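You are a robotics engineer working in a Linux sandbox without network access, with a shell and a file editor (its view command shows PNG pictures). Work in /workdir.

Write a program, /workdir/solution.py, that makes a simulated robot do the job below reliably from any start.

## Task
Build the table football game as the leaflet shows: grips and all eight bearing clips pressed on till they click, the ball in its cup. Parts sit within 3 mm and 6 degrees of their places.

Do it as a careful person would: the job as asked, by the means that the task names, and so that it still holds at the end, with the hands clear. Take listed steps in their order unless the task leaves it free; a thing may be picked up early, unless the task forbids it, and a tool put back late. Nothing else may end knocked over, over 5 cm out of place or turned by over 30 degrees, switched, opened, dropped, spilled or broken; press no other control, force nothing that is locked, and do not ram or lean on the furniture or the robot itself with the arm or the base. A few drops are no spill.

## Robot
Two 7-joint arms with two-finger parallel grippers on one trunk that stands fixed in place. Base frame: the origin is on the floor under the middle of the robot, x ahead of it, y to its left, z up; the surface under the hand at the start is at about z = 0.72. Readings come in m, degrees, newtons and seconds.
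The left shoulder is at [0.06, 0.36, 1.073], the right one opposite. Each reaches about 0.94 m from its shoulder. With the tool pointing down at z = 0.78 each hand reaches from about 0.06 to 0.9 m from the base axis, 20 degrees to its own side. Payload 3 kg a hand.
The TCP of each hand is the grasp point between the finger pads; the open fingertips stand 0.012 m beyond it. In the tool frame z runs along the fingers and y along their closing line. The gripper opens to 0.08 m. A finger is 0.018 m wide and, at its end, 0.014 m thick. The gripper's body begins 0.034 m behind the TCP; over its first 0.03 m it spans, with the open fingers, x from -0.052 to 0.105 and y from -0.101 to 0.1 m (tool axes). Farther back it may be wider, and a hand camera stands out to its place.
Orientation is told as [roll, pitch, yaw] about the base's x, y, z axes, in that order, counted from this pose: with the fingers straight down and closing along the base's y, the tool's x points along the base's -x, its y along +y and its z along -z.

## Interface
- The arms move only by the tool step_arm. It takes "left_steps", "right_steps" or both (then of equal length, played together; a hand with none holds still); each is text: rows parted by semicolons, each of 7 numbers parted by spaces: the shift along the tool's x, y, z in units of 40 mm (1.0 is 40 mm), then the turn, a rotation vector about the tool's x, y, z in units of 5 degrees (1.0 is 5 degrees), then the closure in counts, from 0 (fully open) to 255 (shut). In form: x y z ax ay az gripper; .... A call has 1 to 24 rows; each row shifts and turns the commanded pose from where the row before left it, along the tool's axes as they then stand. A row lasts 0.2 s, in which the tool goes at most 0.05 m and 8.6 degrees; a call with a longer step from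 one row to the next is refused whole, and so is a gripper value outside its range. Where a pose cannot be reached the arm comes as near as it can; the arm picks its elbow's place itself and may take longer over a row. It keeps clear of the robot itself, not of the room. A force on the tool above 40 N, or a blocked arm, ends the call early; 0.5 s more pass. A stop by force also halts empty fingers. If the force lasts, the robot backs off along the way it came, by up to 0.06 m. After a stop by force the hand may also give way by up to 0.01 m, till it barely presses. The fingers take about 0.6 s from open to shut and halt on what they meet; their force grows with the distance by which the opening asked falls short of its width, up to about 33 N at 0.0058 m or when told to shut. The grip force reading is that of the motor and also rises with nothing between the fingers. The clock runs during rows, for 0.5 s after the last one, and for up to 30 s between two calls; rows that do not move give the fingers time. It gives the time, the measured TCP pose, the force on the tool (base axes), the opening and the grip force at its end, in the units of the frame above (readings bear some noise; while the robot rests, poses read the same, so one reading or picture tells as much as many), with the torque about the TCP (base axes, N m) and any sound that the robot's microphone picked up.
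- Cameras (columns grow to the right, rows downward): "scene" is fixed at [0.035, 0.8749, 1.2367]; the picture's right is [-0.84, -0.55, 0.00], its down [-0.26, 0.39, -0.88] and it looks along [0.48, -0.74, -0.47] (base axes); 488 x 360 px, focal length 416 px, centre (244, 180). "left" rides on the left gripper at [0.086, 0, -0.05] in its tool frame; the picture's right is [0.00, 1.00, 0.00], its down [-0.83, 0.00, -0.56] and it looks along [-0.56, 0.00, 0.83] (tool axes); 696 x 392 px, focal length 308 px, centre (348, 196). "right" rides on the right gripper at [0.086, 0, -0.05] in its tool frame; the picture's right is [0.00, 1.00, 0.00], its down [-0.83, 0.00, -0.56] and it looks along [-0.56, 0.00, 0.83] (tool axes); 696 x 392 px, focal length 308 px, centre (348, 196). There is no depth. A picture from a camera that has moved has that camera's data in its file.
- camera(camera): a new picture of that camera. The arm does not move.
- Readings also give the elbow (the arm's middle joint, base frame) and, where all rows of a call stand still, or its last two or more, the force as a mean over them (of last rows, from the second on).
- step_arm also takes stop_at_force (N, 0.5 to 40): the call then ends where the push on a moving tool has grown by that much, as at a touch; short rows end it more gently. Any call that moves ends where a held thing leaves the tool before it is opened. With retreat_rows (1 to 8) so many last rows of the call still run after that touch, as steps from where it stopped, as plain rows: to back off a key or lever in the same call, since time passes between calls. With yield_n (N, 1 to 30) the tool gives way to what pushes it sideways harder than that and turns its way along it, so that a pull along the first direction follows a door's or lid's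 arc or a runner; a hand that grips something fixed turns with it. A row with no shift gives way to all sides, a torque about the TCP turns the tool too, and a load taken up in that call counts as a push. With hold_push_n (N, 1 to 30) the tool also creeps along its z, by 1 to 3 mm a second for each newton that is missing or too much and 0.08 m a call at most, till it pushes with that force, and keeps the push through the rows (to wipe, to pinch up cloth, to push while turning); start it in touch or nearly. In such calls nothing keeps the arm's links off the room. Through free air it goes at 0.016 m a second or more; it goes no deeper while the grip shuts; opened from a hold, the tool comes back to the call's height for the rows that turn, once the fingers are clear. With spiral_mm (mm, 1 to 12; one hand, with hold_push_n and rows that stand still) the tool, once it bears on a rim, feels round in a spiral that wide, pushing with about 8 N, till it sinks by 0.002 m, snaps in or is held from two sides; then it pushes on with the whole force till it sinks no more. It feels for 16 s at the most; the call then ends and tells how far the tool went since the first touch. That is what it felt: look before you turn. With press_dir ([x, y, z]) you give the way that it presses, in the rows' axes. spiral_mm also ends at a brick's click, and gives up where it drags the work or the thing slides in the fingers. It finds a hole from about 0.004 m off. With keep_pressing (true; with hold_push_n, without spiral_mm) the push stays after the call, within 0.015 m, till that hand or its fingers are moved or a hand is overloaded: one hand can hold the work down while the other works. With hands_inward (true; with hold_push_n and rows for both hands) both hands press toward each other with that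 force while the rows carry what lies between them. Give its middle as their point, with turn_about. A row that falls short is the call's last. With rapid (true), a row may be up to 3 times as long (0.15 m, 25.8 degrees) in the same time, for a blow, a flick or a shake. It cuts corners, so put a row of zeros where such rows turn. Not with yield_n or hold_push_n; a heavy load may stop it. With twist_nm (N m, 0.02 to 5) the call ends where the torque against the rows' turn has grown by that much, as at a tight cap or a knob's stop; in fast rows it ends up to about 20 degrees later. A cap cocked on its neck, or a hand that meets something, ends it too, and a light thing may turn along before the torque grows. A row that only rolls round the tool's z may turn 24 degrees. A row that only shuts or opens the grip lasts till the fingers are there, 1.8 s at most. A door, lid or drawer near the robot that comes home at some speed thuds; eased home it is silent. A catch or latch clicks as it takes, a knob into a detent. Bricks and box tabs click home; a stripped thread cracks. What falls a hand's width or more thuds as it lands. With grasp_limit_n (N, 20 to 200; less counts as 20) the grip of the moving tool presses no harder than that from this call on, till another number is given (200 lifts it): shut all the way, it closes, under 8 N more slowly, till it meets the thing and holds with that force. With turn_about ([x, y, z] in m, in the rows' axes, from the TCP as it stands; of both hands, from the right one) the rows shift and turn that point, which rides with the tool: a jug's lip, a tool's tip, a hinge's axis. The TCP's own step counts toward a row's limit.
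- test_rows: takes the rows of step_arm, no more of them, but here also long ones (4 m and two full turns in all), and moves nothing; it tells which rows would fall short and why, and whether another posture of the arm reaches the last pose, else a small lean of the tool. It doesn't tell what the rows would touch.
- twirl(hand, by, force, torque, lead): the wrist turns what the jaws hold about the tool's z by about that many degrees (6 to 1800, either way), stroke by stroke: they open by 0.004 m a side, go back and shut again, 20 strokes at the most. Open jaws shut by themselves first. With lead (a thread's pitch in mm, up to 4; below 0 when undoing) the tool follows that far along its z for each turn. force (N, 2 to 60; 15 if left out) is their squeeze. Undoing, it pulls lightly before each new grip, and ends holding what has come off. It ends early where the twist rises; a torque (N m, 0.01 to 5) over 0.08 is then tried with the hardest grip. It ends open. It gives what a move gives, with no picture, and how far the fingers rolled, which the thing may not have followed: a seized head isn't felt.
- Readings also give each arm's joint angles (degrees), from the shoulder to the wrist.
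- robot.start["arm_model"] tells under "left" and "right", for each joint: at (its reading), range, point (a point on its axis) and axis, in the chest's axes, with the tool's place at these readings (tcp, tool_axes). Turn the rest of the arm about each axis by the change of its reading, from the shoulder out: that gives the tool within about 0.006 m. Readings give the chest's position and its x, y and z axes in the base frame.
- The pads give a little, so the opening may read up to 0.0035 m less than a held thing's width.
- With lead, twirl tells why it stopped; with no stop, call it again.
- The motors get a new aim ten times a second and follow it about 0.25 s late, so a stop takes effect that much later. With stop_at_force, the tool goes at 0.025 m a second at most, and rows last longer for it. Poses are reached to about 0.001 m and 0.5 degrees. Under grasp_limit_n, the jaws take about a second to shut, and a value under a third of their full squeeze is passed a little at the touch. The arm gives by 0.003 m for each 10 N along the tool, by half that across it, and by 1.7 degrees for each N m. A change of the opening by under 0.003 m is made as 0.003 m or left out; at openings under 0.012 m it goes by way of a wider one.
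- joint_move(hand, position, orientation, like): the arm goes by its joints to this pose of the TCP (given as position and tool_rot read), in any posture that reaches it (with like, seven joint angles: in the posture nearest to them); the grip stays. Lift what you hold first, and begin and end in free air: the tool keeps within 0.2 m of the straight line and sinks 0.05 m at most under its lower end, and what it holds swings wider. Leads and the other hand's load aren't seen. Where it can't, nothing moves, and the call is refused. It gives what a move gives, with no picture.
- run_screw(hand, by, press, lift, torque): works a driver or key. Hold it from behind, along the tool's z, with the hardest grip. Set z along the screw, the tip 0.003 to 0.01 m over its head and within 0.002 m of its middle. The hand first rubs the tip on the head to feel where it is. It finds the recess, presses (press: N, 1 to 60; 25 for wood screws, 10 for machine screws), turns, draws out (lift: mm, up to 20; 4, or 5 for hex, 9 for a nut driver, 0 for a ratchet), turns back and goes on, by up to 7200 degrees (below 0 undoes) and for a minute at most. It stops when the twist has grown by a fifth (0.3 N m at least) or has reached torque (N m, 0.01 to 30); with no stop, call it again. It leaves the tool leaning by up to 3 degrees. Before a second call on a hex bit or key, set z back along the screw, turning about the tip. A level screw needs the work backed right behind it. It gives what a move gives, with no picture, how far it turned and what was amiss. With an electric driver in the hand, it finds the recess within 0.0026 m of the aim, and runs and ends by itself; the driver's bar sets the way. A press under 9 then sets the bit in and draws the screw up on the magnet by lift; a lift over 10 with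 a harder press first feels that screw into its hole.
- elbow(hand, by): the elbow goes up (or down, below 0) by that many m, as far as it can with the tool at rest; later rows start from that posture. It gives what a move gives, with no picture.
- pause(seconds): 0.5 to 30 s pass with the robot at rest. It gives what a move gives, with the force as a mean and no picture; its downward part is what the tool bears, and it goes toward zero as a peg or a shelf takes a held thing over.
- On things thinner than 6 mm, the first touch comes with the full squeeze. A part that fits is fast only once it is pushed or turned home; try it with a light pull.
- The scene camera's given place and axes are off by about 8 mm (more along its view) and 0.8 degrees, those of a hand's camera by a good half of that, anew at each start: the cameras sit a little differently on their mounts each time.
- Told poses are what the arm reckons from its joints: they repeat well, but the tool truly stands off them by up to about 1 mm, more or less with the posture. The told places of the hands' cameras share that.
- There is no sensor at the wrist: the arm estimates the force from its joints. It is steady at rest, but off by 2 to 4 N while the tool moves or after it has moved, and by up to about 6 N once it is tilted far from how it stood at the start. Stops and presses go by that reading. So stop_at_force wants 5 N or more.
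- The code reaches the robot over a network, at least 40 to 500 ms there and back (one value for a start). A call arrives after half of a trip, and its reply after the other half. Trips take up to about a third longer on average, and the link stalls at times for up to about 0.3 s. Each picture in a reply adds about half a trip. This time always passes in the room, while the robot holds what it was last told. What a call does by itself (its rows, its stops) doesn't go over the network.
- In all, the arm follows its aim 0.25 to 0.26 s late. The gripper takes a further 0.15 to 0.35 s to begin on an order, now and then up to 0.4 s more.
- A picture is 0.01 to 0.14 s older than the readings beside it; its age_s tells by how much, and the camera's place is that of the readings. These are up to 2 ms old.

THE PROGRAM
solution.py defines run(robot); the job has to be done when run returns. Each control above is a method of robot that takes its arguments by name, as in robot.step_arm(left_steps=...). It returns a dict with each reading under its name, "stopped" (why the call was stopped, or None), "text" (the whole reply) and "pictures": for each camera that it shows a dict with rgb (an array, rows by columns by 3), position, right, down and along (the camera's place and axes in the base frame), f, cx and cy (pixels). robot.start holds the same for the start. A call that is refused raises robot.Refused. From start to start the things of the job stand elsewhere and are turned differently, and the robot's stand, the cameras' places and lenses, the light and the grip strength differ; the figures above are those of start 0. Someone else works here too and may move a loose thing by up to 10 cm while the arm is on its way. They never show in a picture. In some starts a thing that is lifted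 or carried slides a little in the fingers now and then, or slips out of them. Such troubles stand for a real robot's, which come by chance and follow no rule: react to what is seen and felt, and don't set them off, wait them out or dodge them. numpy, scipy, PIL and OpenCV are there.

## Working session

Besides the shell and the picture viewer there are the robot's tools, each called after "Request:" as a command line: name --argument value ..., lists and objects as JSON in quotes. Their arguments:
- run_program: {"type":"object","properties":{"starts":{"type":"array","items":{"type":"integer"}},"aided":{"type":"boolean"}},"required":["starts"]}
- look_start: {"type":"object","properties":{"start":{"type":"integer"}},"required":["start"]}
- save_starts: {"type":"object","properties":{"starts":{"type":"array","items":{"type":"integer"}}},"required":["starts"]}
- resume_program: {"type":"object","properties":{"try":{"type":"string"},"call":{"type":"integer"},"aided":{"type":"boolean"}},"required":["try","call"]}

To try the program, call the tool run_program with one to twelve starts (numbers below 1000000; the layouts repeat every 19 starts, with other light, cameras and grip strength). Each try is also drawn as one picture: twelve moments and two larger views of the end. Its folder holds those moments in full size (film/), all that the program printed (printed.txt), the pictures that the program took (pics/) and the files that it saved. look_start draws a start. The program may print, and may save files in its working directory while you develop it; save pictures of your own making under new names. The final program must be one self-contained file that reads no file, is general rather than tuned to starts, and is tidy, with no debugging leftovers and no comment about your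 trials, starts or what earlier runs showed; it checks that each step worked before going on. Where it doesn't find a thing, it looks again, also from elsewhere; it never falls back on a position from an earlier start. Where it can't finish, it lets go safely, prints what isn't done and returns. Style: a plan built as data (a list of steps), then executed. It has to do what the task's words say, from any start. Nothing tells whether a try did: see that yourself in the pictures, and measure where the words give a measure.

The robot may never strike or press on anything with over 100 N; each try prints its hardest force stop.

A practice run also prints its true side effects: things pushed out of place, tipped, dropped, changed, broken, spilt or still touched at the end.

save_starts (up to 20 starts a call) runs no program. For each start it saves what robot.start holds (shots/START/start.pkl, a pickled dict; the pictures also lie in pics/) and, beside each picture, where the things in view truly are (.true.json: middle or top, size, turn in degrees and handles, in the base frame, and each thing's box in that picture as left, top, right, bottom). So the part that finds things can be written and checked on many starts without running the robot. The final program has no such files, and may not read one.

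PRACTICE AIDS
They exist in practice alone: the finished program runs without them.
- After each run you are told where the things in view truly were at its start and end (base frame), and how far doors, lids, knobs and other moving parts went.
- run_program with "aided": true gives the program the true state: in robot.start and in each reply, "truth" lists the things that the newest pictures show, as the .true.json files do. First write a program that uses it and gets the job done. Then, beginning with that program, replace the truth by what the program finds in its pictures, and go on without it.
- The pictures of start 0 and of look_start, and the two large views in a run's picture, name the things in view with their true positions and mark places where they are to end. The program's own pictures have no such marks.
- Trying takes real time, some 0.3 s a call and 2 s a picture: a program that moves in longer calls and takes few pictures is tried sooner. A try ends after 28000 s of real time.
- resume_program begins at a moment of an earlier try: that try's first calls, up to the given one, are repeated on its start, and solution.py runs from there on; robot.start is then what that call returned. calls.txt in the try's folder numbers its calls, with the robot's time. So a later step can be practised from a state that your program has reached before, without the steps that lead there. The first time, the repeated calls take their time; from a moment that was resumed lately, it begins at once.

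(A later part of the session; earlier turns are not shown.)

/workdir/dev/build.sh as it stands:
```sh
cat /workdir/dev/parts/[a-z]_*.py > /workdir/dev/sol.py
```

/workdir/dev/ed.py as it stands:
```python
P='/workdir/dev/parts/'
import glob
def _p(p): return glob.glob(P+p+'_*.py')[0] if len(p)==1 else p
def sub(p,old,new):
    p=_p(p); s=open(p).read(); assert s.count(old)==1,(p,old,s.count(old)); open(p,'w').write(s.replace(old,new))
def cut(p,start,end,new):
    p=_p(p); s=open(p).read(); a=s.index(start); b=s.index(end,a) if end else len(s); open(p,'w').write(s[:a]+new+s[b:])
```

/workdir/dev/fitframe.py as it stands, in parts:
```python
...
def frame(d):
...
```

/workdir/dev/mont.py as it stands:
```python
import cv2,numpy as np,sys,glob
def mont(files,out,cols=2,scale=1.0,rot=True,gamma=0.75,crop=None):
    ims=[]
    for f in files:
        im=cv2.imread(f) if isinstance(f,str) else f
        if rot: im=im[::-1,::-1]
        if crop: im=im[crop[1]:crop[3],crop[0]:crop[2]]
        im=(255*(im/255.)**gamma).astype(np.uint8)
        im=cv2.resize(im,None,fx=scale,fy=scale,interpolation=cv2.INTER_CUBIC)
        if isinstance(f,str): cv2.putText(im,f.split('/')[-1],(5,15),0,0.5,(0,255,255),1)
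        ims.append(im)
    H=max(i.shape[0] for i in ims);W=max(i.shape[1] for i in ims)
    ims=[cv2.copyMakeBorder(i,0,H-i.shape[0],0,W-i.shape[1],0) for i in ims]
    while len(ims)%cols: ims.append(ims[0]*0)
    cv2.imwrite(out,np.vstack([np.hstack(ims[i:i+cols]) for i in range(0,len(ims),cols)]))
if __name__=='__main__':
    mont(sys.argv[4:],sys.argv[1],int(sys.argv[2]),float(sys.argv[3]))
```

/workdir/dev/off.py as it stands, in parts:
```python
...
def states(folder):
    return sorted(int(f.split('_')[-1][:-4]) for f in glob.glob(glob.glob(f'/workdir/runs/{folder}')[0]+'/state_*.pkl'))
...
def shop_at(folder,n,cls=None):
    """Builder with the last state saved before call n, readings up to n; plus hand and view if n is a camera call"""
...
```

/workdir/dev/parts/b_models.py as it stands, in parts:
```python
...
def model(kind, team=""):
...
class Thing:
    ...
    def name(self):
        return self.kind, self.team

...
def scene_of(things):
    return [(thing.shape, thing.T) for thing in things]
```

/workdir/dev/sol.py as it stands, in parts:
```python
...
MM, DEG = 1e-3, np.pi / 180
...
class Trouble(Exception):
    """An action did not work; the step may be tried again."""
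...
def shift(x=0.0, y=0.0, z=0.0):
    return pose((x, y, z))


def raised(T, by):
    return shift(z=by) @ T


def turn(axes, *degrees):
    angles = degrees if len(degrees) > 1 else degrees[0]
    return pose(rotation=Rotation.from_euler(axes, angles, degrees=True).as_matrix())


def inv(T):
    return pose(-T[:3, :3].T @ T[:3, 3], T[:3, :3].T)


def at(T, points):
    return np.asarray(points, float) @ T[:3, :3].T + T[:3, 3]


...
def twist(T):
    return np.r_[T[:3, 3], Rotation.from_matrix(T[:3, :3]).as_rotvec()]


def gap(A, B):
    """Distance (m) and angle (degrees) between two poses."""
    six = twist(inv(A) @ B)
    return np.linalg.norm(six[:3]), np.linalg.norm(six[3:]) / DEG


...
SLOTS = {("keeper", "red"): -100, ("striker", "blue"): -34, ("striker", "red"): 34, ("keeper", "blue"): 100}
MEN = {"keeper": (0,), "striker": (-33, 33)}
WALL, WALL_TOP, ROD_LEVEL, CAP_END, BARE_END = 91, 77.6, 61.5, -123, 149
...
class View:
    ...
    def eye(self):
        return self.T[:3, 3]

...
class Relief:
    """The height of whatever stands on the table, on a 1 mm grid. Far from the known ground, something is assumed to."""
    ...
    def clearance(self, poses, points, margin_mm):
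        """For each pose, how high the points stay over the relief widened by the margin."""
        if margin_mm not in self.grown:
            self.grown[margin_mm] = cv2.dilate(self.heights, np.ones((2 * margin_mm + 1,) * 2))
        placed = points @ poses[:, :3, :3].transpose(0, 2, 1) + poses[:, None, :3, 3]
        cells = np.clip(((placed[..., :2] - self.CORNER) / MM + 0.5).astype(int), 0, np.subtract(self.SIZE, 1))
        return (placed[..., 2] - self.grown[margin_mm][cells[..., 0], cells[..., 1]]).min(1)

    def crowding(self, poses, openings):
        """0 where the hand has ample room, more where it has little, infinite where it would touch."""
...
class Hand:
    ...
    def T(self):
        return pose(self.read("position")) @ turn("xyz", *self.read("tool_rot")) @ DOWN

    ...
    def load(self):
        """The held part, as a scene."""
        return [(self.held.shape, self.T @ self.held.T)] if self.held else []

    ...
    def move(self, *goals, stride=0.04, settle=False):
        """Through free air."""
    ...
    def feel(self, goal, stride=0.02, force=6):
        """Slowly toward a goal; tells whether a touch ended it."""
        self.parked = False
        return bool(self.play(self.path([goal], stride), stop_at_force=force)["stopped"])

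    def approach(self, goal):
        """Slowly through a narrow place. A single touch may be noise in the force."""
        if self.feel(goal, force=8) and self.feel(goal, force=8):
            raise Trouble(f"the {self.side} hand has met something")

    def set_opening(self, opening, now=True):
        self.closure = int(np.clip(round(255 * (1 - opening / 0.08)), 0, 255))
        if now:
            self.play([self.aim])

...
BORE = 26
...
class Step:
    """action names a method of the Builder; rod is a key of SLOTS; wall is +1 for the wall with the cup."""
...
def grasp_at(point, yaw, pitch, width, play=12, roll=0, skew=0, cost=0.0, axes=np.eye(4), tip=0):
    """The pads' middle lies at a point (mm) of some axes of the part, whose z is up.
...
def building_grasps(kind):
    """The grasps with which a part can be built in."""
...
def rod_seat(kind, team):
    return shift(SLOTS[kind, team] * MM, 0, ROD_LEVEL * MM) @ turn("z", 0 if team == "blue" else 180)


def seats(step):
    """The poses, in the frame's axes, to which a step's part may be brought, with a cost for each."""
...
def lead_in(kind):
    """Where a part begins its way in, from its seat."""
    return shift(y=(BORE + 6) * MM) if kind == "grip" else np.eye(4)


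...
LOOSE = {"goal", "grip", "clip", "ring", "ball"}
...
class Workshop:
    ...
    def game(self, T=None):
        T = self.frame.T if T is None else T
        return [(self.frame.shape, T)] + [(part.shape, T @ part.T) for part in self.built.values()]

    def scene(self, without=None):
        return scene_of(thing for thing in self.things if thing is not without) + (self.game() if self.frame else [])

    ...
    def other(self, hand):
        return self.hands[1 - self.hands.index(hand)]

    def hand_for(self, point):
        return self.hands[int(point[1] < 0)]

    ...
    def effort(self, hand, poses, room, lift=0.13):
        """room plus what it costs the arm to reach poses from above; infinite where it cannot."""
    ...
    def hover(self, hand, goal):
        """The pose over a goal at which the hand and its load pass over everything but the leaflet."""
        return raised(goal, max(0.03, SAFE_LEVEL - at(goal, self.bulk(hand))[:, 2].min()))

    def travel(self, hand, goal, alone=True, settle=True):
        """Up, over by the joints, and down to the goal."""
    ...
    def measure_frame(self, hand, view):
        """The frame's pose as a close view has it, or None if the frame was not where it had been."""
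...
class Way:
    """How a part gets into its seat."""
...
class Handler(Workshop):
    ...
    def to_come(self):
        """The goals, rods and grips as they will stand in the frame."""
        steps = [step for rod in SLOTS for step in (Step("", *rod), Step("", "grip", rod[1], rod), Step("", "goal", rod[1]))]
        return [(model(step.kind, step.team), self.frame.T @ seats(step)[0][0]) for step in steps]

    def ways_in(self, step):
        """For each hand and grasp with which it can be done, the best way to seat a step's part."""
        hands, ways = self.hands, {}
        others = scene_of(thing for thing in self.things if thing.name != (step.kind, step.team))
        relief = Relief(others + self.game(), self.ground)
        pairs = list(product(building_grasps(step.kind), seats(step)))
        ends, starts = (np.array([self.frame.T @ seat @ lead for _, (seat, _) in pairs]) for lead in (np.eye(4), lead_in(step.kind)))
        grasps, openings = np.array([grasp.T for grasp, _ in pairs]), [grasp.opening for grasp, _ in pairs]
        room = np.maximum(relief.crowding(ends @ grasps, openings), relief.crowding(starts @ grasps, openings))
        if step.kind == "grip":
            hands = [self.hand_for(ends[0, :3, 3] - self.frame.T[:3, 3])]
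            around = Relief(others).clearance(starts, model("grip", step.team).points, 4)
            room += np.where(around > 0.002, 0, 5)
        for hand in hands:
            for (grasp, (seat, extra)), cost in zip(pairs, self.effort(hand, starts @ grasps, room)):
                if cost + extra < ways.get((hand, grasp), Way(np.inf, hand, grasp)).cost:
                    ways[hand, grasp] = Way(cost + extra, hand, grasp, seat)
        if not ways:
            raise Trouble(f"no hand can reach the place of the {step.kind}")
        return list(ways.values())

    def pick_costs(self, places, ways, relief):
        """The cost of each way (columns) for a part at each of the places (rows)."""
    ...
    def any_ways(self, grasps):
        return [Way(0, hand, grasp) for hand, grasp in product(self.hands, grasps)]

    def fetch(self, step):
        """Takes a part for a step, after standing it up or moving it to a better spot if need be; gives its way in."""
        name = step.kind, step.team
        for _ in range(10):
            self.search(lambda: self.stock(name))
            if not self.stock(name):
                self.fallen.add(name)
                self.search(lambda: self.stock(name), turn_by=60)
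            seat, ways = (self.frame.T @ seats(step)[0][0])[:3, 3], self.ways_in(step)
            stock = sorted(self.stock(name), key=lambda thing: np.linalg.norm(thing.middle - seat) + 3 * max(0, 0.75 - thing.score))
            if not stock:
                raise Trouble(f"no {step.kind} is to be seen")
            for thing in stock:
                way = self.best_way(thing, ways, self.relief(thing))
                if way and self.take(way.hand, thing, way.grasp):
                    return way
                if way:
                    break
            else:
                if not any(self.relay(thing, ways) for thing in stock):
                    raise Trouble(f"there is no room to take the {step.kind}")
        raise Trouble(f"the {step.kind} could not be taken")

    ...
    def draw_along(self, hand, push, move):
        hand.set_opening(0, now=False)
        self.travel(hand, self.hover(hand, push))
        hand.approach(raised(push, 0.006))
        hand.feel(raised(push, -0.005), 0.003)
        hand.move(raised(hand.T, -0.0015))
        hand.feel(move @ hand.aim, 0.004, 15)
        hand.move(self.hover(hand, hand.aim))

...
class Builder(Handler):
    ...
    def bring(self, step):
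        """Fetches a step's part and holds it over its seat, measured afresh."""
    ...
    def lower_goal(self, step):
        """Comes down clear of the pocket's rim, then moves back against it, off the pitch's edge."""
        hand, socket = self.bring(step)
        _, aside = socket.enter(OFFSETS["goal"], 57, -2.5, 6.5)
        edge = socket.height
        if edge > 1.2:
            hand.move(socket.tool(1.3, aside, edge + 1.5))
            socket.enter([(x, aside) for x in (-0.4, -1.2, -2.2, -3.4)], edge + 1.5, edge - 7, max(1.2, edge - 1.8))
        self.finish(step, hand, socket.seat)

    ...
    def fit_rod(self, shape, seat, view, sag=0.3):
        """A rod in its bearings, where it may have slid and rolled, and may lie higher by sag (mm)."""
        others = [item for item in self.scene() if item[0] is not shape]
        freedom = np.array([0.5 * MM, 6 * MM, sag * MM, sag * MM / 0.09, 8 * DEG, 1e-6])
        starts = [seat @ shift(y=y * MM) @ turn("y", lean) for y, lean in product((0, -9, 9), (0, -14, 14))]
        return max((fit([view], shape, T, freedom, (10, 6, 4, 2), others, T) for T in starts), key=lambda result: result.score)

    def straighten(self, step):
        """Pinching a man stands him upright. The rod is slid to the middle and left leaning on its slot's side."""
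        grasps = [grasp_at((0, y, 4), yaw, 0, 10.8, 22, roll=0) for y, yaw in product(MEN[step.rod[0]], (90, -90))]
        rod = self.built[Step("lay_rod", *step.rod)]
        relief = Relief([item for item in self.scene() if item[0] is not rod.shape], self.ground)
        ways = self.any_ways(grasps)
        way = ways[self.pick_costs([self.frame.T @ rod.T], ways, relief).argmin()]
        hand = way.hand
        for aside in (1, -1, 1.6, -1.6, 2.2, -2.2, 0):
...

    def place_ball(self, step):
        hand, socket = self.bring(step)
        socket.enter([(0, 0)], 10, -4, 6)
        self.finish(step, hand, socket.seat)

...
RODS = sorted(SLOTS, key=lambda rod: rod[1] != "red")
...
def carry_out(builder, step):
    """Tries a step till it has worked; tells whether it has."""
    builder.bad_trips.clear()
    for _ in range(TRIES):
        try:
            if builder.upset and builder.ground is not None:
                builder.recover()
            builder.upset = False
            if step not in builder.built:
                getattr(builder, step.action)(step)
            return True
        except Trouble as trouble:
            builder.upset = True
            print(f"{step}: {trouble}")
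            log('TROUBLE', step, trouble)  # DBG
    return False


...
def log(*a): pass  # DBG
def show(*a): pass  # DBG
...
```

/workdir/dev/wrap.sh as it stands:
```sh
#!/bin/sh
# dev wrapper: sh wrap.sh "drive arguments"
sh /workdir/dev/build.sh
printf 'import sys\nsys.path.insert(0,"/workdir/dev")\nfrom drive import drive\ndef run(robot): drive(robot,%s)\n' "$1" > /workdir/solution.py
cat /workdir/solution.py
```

```bash
cd /workdir/dev; cat parts/f_grasps.py
```

```text
# ---------------------------------------------------------------- grasps and seats

PITCHES = (0, 12, 24, 35, -10, -20)
BORE = 26


@dataclass(frozen=True)
class Step:
    """action names a method of the Builder; rod is a key of SLOTS; wall is +1 for the wall with the cup."""
    action: str
    kind: str = ""
    team: str = ""
    rod: tuple = ()
    wall: int = 0

    def __str__(self):
        place = f" on the {self.rod[1]} {self.rod[0]} rod" if self.rod else ""
        place += {0: "", 1: " at the cup's wall", -1: " at the wall without the cup"}[self.wall]
        words = (self.action.split("_")[0], self.team, self.kind) if self.kind else self.action.split("_")
        return " ".join(filter(None, words)) + place


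@dataclass(eq=False)
class Grasp:
    """The tool's pose in the part's axes before (T) and after the fingers shut, which may turn the part.

    leave is how the part is turned, but for its heading, when it is set down again.
    """
    T: np.ndarray
    shut: np.ndarray
    leave: np.ndarray
    width: float
    opening: float
    cost: float

    @property
    def least(self):
        """The opening under which the fingers cannot be holding the part."""
        return max(self.width - 0.004, self.width / 2)


def grasp_at(point, yaw, pitch, width, play=12, roll=0, skew=0, cost=0.0, axes=np.eye(4), tip=0):
    """The pads' middle lies at a point (mm) of some axes of the part, whose z is up.

    A pitch above 0 raises the camera. The hand tips by tip degrees before it sets the part down.
    """
    T = tool(np.multiply(point, MM), yaw + skew, pitch) @ turn("x", roll) @ shift(z=-PAD)
    leave = turn("zyz", -yaw, tip, yaw) @ pose(rotation=axes[:3, :3].T)
    return Grasp(axes @ T, axes @ turn("z", -skew) @ T, leave, width * MM, min(80, width + play) * MM,
                 cost + (abs(pitch) + abs(roll) + abs(skew)) / 25)


def pad_reach(pitch):
    """How far (mm) the pads' lowest corner lies under their middle."""
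    return 9 * (np.cos(pitch * DEG) + abs(np.sin(pitch * DEG)))


@cache
def building_grasps(kind):
    """The grasps with which a part can be built in."""
    ways = list(product((0, 180), PITCHES))
    if kind == "goal":
        return [grasp_at((x, 0, z), yaw, pitch, 57.6, cost=cost) for yaw, pitch in ways
                for x, z, cost in ((-8.5, 39, 0), (-11, 39, 0.3), (-8.5, 44, 1), (-11, 44, 1.3), (-9.5, 47.5, 2))]
    if kind == "clip":
        return [grasp_at((0, 0, pad_reach(pitch) + 4), yaw, pitch, 18.8) for yaw, pitch in ways]
    if kind == "grip":
        return [grasp_at((0, 2, pad_reach(pitch) - 6.5), yaw + 90, pitch, 20) for yaw, pitch in ways]
    if kind == "ball":
        return [grasp_at((0, 0, pad_reach(pitch) - 3), yaw, pitch, 20, 14)
                for yaw, pitch in product(range(0, 360, 30), (0, 20))]
    return [grasp_at((0, 22 if kind == "keeper" else 9, 2), yaw, 0, 6, 16, roll)
            for yaw, roll in product((90, -90), (0, 12, -12, 24, -24))]


def open_on_top(kind, rest):
    return kind == "goal" and rest in (4, 5)


def sides(kind, team, rest):
    """For each way round that a resting part can be pinched: the hand's yaw, level axes in the part's middle,
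    and the part's length, width and height (mm) as that hand has them."""
    shape = model(kind, team)
    for yaw in range(0, 360, 180 if open_on_top(kind, rest) else 90):
        yield yaw, pose(shape.middle) @ inv(RESTS[rest]), *np.ptp(at(turn("z", -yaw) @ RESTS[rest], shape.points), axis=0) / MM


@cache
def moving_grasps(kind, team, rest):
    """Grasps from all round, also askew, off the middle, shallow or by one wall, which serve to put a part elsewhere."""
    grasps, off_middle = [], (0, 3, -3) if kind == "ball" else (0, 6, -6, 11, -11)
    for (yaw, axes, length, width, height), skew, pitch, aside, up in product(
            sides(kind, team, rest), (0, 11, -11, 22, -22, 33, -33, 45), (0, 10, 20, 30, 42, -7, -15), off_middle, (0, 5)):
        play = width * (np.cos(skew * DEG) - 1) + length * abs(np.sin(skew * DEG)) + 10
        point = at(turn("z", yaw + skew), (aside, 0, max(pad_reach(pitch) + 3.5, height - 7.5) + up - height / 2))
        cost = 0.5 * (width > length) + (abs(aside) + up) / 8
        grasps.append(grasp_at(point, yaw, pitch, width, play, skew=skew, cost=cost, axes=axes))
    if open_on_top(kind, rest):
        _, axes, length, width, height = next(sides(kind, team, rest))
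        walls = ((0, width / 2 - 1.5, 0), (0, 1.5 - width / 2, 0), (1.5 - length / 2, 0, 90))
        grasps += [grasp_at((x, y, height / 2 - depth), yaw + flip, pitch, 3.5, 14, cost=2.5 - depth / 8, axes=axes)
                   for (x, y, yaw), flip, pitch, depth in product(walls, (0, 180), (0, 15, -15), (8, 2))]
    return grasps


@cache
def turning_grasps(kind, team, rest):
    """Slanting grasps at a toppled part's top edge. Slanted the other way, they set it on a side that is nearer upright."""
    grasps, shape, bare_table = [], model(kind, team), Relief([])
    slants = [pair[::way] for pair in ((52, -36), (47, -31), (47, -26), (41, -33)) for way in (1, -1)]
    for (yaw, axes, length, width, height), (pick, put) in product(sides(kind, team, rest), slants):
        inset = 8 if kind == "goal" else 3
        point = at(turn("z", yaw), (np.sign(pick) * (length / 2 - inset), 0, height / 2 - inset))
        grasp = grasp_at(point, yaw, pick, width, cost=(put < pick) * -0.5 + (90 - abs(put - pick)) / 10, axes=axes, tip=put - pick)
        place = shape.resting(grasp.leave, (0.5, 0))
        nearer = kind == "grip" or place[2, 2] > RESTS[rest][2, 2] + 0.5
        if nearer and np.isfinite(bare_table.crowding((place @ grasp.T)[None], grasp.opening)[0]):
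            grasps.append(grasp)
    return grasps


@cache
def presses():
    """Poses of the shut hand, upright ones first, that have its lowest spot on the origin."""
    poses = []
    for roll, pitch, yaw in product((0, 12, -12, 23, -23), (0, -8, 15), range(0, 360, 10)):
        T = tool((0, 0, 0), yaw, pitch) @ turn("x", roll)
        points = at(T, finger_points(0))
        poses.append(pose(-points[points[:, 2] < points[:, 2].min() + 0.2 * MM].mean(0)) @ T)
    return np.array(poses)


def rod_grasps(rod):
    """From above, whichever way the men point. They swing down once the rod hangs in a rack."""
    axes = turn("y", np.arctan2(rod.T[2, 0], rod.T[2, 2]) / DEG)
    return [grasp_at((0, y, 4.5), yaw, 0, 6, play, roll, cost=abs(y) / 50, axes=axes)
            for y, yaw, play, roll in product((0, 20, -20, 42, -42, 76, -76, 100, -100), (90, -90), (16, 9), (0, 10, -10))
            if all(abs(y - man) > 19 for man in MEN[rod.kind])]


def rod_seat(kind, team):
    return shift(SLOTS[kind, team] * MM, 0, ROD_LEVEL * MM) @ turn("z", 0 if team == "blue" else 180)


def seats(step):
    """The poses, in the frame's axes, to which a step's part may be brought, with a cost for each."""
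    if step.kind == "goal":
        return [(turn("z", 0 if step.team == "red" else 180) @ shift(-152.5 * MM, 0, 12.7 * MM), 0)]
    if step.kind == "clip":
        return [(shift(SLOTS[step.rod] * MM, step.wall * WALL * MM, 66.6 * MM) @ turn("z", yaw), 0) for yaw in (0, 180)]
    if step.kind == "grip":
        return [(rod_seat(*step.rod) @ shift(y=(BARE_END + 28 - BORE - slide) * MM), slide / 10) for slide in (0, 14)]
    if step.kind == "ball":
        return [(shift(0, WALL * MM, 91 * MM) @ turn("z", yaw), 0) for yaw in range(0, 360, 45)]
    return [(rod_seat(step.kind, step.team), 0)]


def lead_in(kind):
    """Where a part begins its way in, from its seat."""
    return shift(y=(BORE + 6) * MM) if kind == "grip" else np.eye(4)
```

```bash
cd /workdir/dev; export OMP_NUM_THREADS=1 OPENBLAS_NUM_THREADS=1; cat t_mc.py; python - <<'E'
from off import *
import os,off
for path in sorted(glob.glob('/workdir/runs/02[15]_start*')):
    f=os.path.basename(path); st=states(f)
    if len(st)<3: continue
    s0=pickle.load(open(f'{path}/state_{st[0]}.pkl','rb'))['shop']; s1=pickle.load(open(f'{path}/state_{st[-1]}.pkl','rb'))['shop']
    if not s0['frame']: continue
    rel=Relief(scene_of([t for t in s1['things'] if t.kind in('rack','leaflet')])); row=[]
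    for rod in RODS:
        seat=s1['frame'].T@seats(Step('','grip',rod[1],rod))[0][0]
        d=next((d for d in range(0,120,2) if rel.clearance((seat@shift(y=d*MM))[None],model('grip','red').points,2)[0]<0.001),120)
        row.append(d-32)
    print(f,'moved',np.round(gap(s0['frame'].T,s1['frame'].T)[0]*1000),'spare',row,end=' | ')
E
```

```text
"""offline: plans on surveyed worlds with perturbed estimates; arg: seeds [move]"""
import sys; sys.path.insert(0,'/workdir/dev')
from t_plan import *
import copy,re
def surveyed(n):
    for f in sorted(glob.glob('/workdir/runs/02[0-9]_*/trace.txt'))[::-1]:
        d=f.split('/')[-2]
        if int(d.split('start')[1])%19==n and states(d):
            st=pickle.load(open(f'/workdir/runs/{d}/state_{states(d)[0]}.pkl','rb'))
            if st['extra']==1: return st
class MC(Dry):
    def draw_along(s,*a): s.out+=' DRAG'
    def examine(s,t): pass
def one(a):
    n,seed,move=a; st=surveyed(n); rng=np.random.default_rng(seed*100+n)
    class R: start=dict(st['readings']); Refused=Exception
    shop=MC(R); shop.__dict__.update(st['shop']); shop.edge=getattr(shop,'edge',0) or .25
    shop.things=[t for t in shop.things if t.kind=='leaflet' or (t.score>.6 and not(t.kind=='rack' and t.T[0,3]<.42))]
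    for t in [shop.frame]+shop.things:
        s,a={'leaflet':(.007,1),'frame':(.0005,.2),'rack':(.001,.3),'keeper':(.001,.3),'striker':(.001,.3)}.get(t.kind,(.001,2))
        t.T=shift(*rng.normal(0,s,2))@about(t.middle,turn('z',rng.normal(0,a)))@t.T
    if move:
        for t in rng.choice([t for t in shop.things if t.kind in('clip','grip','goal','ball')],2,replace=False):
            rel=Relief(shop.scene(t))
            for _ in range(50):
                T=shift(*ring(rng.uniform(.03,.1),36)[rng.integers(36)])@about(t.middle,turn('z',rng.uniform(-30,30)))@t.T
                if rel.clearance(T[None],t.shape.points,20)[0]>-.001 and shop.edge+.03<T[0,3]<.86: t.T=T; break
    for step in PLAN:
        try:
            if step.action=='make_room': shop.make_room(step)
            if not step.kind: continue
            way=shop.fetch(step); way.hand.held=None; shop.built[step]=Thing(step.kind,step.team,seats(step)[0][0])
        except Trouble as e: shop.out+=f' [{e}: {[np.round(t.middle[:2],2).tolist() for t in shop.stock((step.kind,step.team))]}]'
    return n,seed,shop.out
if __name__=='__main__':
    move=len(sys.argv)>2; moves=[]
    with Pool(2) as p:
        for n,seed,out in p.imap(one,[(n,s,move) for n in range(19) for s in range(int(sys.argv[1]))]):
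            moves.append(out.count('<'))
            if '[' in out or 'DRAG' in out: print(n,seed,out,flush=True)
    print(len(moves),'plans, relays',np.mean(moves))
021_start10 moved 4.0 spare [88, 10, 88, 48] | 021_start11 moved 2.0 spare [32, 88, 88, 88] | 021_start12 moved 2.0 spare [12, 88, 88, 88] | 021_start13 moved 3.0 spare [88, 18, 88, 38] | 021_start14 moved 2.0 spare [88, 88, 88, 20] | 021_start15 moved 0.0 spare [88, 88, 88, 58] | 021_start16 moved 1.0 spare [88, 88, 88, 88] | 021_start5 moved 4.0 spare [88, 26, 88, 28] | 021_start6 moved 1.0 spare [88, 88, 88, 20] | 021_start7 moved 63.0 spare [88, 88, 88, 8] | 021_start8 moved 4.0 spare [88, 30, 88, 30] | 021_start9 moved 4.0 spare [88, 88, 88, 66] | 025_start100 moved 1.0 spare [88, 28, 88, 28] | 025_start101 moved 1.0 spare [88, 88, 88, 22] | 025_start102 moved 1.0 spare [88, 88, 88, 30] | 025_start103 moved 1.0 spare [88, 28, 88, 32] | 025_start104 moved 3.0 spare [88, 88, 88, 66] | 025_start105 moved 2.0 spare [88, 14, 88, 42] | 025_start106 moved 1.0 spare [32, 88, 88, 88] | 025_start107 moved 3.0 spare [10, 88, 88, 88] | 025_start108 moved 3.0 spare [88, 18, 88, 38] | 025_start109 moved 2.0 spare [88, 88, 88, 24] | 025_start110 moved 3.0 spare [88, 88, 88, 58] | 025_start111 moved 3.0 spare [88, 88, 88, 88] | 
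```

```bash
cd /workdir/dev; export OMP_NUM_THREADS=1 OPENBLAS_NUM_THREADS=1; grep -n "seats(" parts/*.py t_*.py drive.py | cut -c1-60; python - <<'E'
from ed import *
cut('f','def seats(step):','def lead_in','''def seats(step):
    """The poses, in the frame's axes, in any of which a step's part may end."""
    if step.kind == "goal":
        return [turn("z", 0 if step.team == "red" else 180) @ shift(-152.5 * MM, 0, 12.7 * MM)]
    if step.kind == "clip":
        return [shift(SLOTS[step.rod] * MM, step.wall * WALL * MM, 66.6 * MM) @ turn("z", yaw) for yaw in (0, 180)]
    if step.kind == "grip":
        return [rod_seat(*step.rod) @ shift(y=(BARE_END + 28 - BORE) * MM)]
    if step.kind == "ball":
        return [shift(0, WALL * MM, 91 * MM) @ turn("z", yaw) for yaw in range(0, 360, 45)]
    return [rod_seat(step.kind, step.team)]


''')
sub('h','self.frame.T @ seats(step)[0][0]) for step in steps]','self.frame.T @ seats(step)[0]) for step in steps]')
cut('h','    def ways_in(self, step):','        if not ways:','''    def setback(self, step):
        """How far a rod has to be slid toward its cap for its grip to have room before the tip."""
        around = Relief(scene_of(thing for thing in self.things if thing.kind not in LOOSE))
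        for distance in (0, 0.009, 0.018):
            start = self.frame.T @ seats(step)[0] @ lead_in("grip") @ shift(y=-distance)
            if around.clearance(start[None], model("grip", step.team).points, 3)[0] > 0:
                break
        return distance

    def ways_in(self, step):
        """For each hand and grasp with which it can be done, the best way to seat a step's part."""
        hands, places, ways = self.hands, seats(step), {}
        if step.kind == "grip":
            hands, places = [self.hand_for(at(self.frame.T, places[0][:3, 3]) - self.frame.T[:3, 3])], places @ shift(y=-self.setback(step))
        others = scene_of(thing for thing in self.things if thing.name != (step.kind, step.team))
        relief = Relief(others + self.game(), self.ground)
        pairs = list(product(building_grasps(step.kind), places))
        ends, starts = (np.array([self.frame.T @ seat @ lead @ grasp.T for grasp, seat in pairs]) for lead in (np.eye(4), lead_in(step.kind)))
        openings = [grasp.opening for grasp, _ in pairs]
        room = np.maximum(relief.crowding(ends, openings), relief.crowding(starts, openings))
        for hand in hands:
            for (grasp, seat), cost in zip(pairs, self.effort(hand, starts, room)):
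                if cost < ways.get((hand, grasp), Way(np.inf, hand, grasp)).cost:
                    ways[hand, grasp] = Way(cost, hand, grasp, seat)
''')
sub('h','(self.frame.T @ seats(step)[0][0])[:3, 3]','(self.frame.T @ seats(step)[0])[:3, 3]')
sub('i','seats(step)[0][0]','seats(step)[0]')
sub('i','''        hand, socket = self.bring(step)
        brace = self.other(hand)
''','''        self.set_rod(step.rod, -self.setback(step), 3 * MM, 90 * DEG)
        hand, socket = self.bring(step)
        brace = self.other(hand)
''')
sub('i','product((0, -9, 9), (0, -14, 14))','product((0, -9, 9, -18, 18), (0, -15, 15, -42, 42))')
cut('i','    def straighten(self, step):','    def place_ball','''    def set_rod(self, name, wanted, play, most_lean):
        """Slides a rod till it is within play of the wanted shift from its middle, and its men lean no more than they may.

        Pinching a man stands him upright; the rod is then left leaning on its slot's side, so that it keeps so.
        """
        grasps = [grasp_at((0, y, 4), yaw, 0, 10.8, 22, roll=0) for y, yaw in product(MEN[name[0]], (90, -90))]
        rod = self.built[Step("lay_rod", *name)]
        relief = Relief([item for item in self.scene() if item[0] is not rod.shape], self.ground)
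        ways = self.any_ways(grasps)
        way = ways[self.pick_costs([self.frame.T @ rod.T], ways, relief).argmin()]
        hand = way.hand
        for aside in (1, -1, 1.6, -1.6, 2.2, -2.2, 0):
            hand.set_opening(0.08, now=False)
            self.travel(hand, raised(self.frame.T @ rod.T @ way.grasp.T, 0.1))
            view = hand.view()
            T = self.measure_frame(hand, view)
            if T is None:
                continue
            result = self.fit_rod(rod.shape, T @ rod.T, view)
            _, slide, _, _, lean, _ = twist(inv(T @ rod.T) @ result.T)
            log('rod', f'{result.score:.2f}', result.count, f'{slide * 1000:.1f}mm {lean / DEG:.1f}deg', 'next', aside)  # DBG
            show(view, [(rod.shape, result.T)], 'rod')  # DBG
            if result.score < 0.45:
                raise Trouble("the rod is not seen in its bearings")
            if abs(slide - wanted) < play and abs(lean) < most_lean:
                return
            start, end = (T @ rod.T @ shift(y=y) for y in (slide, wanted))
            hand.set_opening(way.grasp.opening, now=False)
            hand.move(self.hover(hand, start @ way.grasp.T))
            hand.approach(start @ way.grasp.T)
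            hand.set_opening(0)
            hand.feel(end @ way.grasp.T, 0.003, 10)
            hand.move(end @ shift(aside * MM) @ turn("y", 1.5 * np.sign(aside)) @ way.grasp.T, settle=True)
            hand.set_opening(way.grasp.opening)
            hand.move(self.hover(hand, hand.aim))
        raise Trouble("the rod does not stay as it is set")

    def straighten(self, step):
        self.set_rod(step.rod, 0, 1.5 * MM, 4 * DEG)

''')
sub('h','hand.feel(raised(push, -0.005), 0.003)','hand.feel(raised(push, -0.005), 0.0015)')
E
sed -i 's/seats(step)\[0\]\[0\]/seats(step)[0]/' t_*.py drive.py; sh build.sh; cat drive.py; python - <<'E'
from off import *
for f,n,rod in (('025_start107',1032,('keeper','blue')),):
    shop,hand,v=shop_at(f,n); r=shop.built[Step('lay_rod',*rod)]; t=time.time(); x=shop.fit_rod(r.shape,shop.frame.T@r.T,v); print(time.time()-t,x.score,twist(inv(shop.frame.T@r.T)@x.T)*1000)
E
```

```text
parts/f_grasps.py:145:def seats(step):
parts/h_handling.py:30:        return [(model(step.kind, ste
parts/h_handling.py:37:        pairs = list(product(building
parts/h_handling.py:79:            seat, ways = (self.frame.
parts/i_builder.py:85:        self.built[step] = Thing(step.
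t_mc.py:32:            way=shop.fetch(step); way.hand.held=N
t_plan.py:23:            way=shop.fetch(step); way.hand.held
"""dev only: runs the plan with a trace, saving the state before each step; drops=p lets parts fall on purpose"""
import sys,os,time,traceback,shutil,importlib.util
os.environ['OMP_NUM_THREADS']=os.environ['OPENBLAS_NUM_THREADS']='1'
sys.path.insert(0,'/workdir/dev')
import cv2; cv2.setNumThreads(1)
import numpy as np
import sol,harness
def dropper(shop,rec,p,kinds,seed):
    rng=np.random.default_rng(seed); bring=shop.fetch; done=set()
    def fetch(step):
        way=bring(step); hand=way.hand
        if step in done or step.kind not in kinds or rng.random()>p: return way
        done.add(step)
        a,b=hand.T[:3,3],(shop.frame.T@way.seat)[:3,3]
        for _ in range(30):
            q=a+(b-a)*rng.uniform(0,.9); l=sol.at(sol.inv(shop.frame.T),q)
            if step.kind in('goal',*sol.MEN) or abs(l[0])>.2 or abs(l[1])>.14: break
        else: q=a
        T=sol.tool((q[0],q[1],max(sol.TABLE+.16,hand.T[2,3])),sol.heading(hand.T@sol.DOWN),rng.uniform(-15,35))@sol.turn('x',rng.uniform(-12,12))
        if step.kind in sol.MEN: T=sol.raised(T,.03)
        try: shop.travel(hand,T)
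        except sol.Trouble:
            if hand.slipped: raise
        d=(b-a)*[1,1,0]; d*=.02/np.linalg.norm(d); T=hand.aim
        hand.closure=0; hand.play([sol.pose(d*k)@T for k in(1,2,3)]); hand.set_opening(0)
        raise sol.Trouble('TEST DROP '+step.kind)
    shop.fetch=fetch
def drive(robot,resume=None,only=None,until=None,maxfails=1,tries=None,drops=0,kinds=('goal','keeper','striker','clip','grip','ball'),seed=0):
    fails=0; sol.TRIES=tries or sol.TRIES
    shutil.copy('/workdir/dev/sol.py','sol_used.py')
    if resume: shop,rec,first=harness.restore(robot,sol,*resume,sol.Builder)
    else:
        rec=harness.start(robot,sol); shop=sol.Builder(rec); first=0
    if drops: dropper(shop,rec,drops,kinds,seed+int(abs(shop.readings['left_position'][0])*1e4))
    t0=time.time()
    try:
        for k,step in enumerate(sol.PLAN):
            if k<first or (only and k not in only): continue
            if until is not None and k>=until: break
            if k: harness.save(shop,rec,k)
            rec.note('   ## STEP',k,step,f'cpu{time.process_time():.0f} real{time.time()-t0:.0f}')
            if not sol.carry_out(shop,step):
                print('GAVE UP at',k,step); fails+=1
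                if fails>=maxfails: break
        else: print('built' if not fails else 'ended')
    except Exception:
        print(''.join(traceback.format_exc().splitlines(True)[-7:])); rec.note(traceback.format_exc())
    harness.save(shop,rec,k)
    print(f'calls {rec.n} t {shop.readings["t"]:.0f} cpu {time.process_time():.0f} real {time.time()-t0:.0f}')
1.166701078414917 0.6864353649987911 [   0.031   -8.609    0.01     0.146 -294.671    0.   ]
```

```bash
cd /workdir/dev; export OMP_NUM_THREADS=1 OPENBLAS_NUM_THREADS=1; python - <<'E'
from ed import *
sub('h','(0, 0.009, 0.018)','(0, 0.008, 0.016)')
sub('j','''        except Trouble as trouble:
''','''        except (Trouble, ValueError, cv2.error) as trouble:  # the latter two: a picture that makes no sense
            if not isinstance(trouble, Trouble): print(__import__('traceback').format_exc()[-900:])  # DBG
''')
E
cat parts/a_geometry.py | head -40; sh build.sh; time python t_mc.py 1 | cut -c1-200; cd ..; sh dev/wrap.sh "maxfails=2"
```

```text
"""Builds the table football game in the leaflet's order: goals, rods, bearing clips, grips, ball.

Every part is a small solid model that is fitted to the hand cameras' pictures. The same models
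make a height map against which grasps and paths are checked. Lengths in the models are in mm,
all others in m; poses are 4 x 4 matrices in the base frame unless said otherwise.
"""
from dataclasses import dataclass
from functools import cache, cached_property
from itertools import product

import cv2
import numpy as np
from scipy.optimize import least_squares
from scipy.spatial.transform import Rotation

MM, DEG = 1e-3, np.pi / 180
TABLE = 0.72
SIDES = {"left": 1, "right": -1}


class Trouble(Exception):
    """An action did not work; the step may be tried again."""


class Refusal(Trouble):
    """The robot has refused a call; nothing has moved."""


# ---------------------------------------------------------------- poses

def pose(position=(0, 0, 0), rotation=np.eye(3)):
    T = np.eye(4)
    T[:3, :3], T[:3, 3] = rotation, position
    return T


def shift(x=0.0, y=0.0, z=0.0):
    return pose((x, y, z))


5 0  <gr1.2> <cl1.1> <cl2.6> DRAG <cl2.1>
13 0  <cl2.1> <cl3.0> <gr0.3> <cl1.5> <cl2.4> DRAG <cl1.2> <go1.2>
19 plans, relays 4.2631578947368425
import sys
sys.path.insert(0,"/workdir/dev")
from drive import drive
def run(robot): drive(robot,maxfails=2)
real	1m32.277s
user	2m59.334s
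sys	0m3.270s
```

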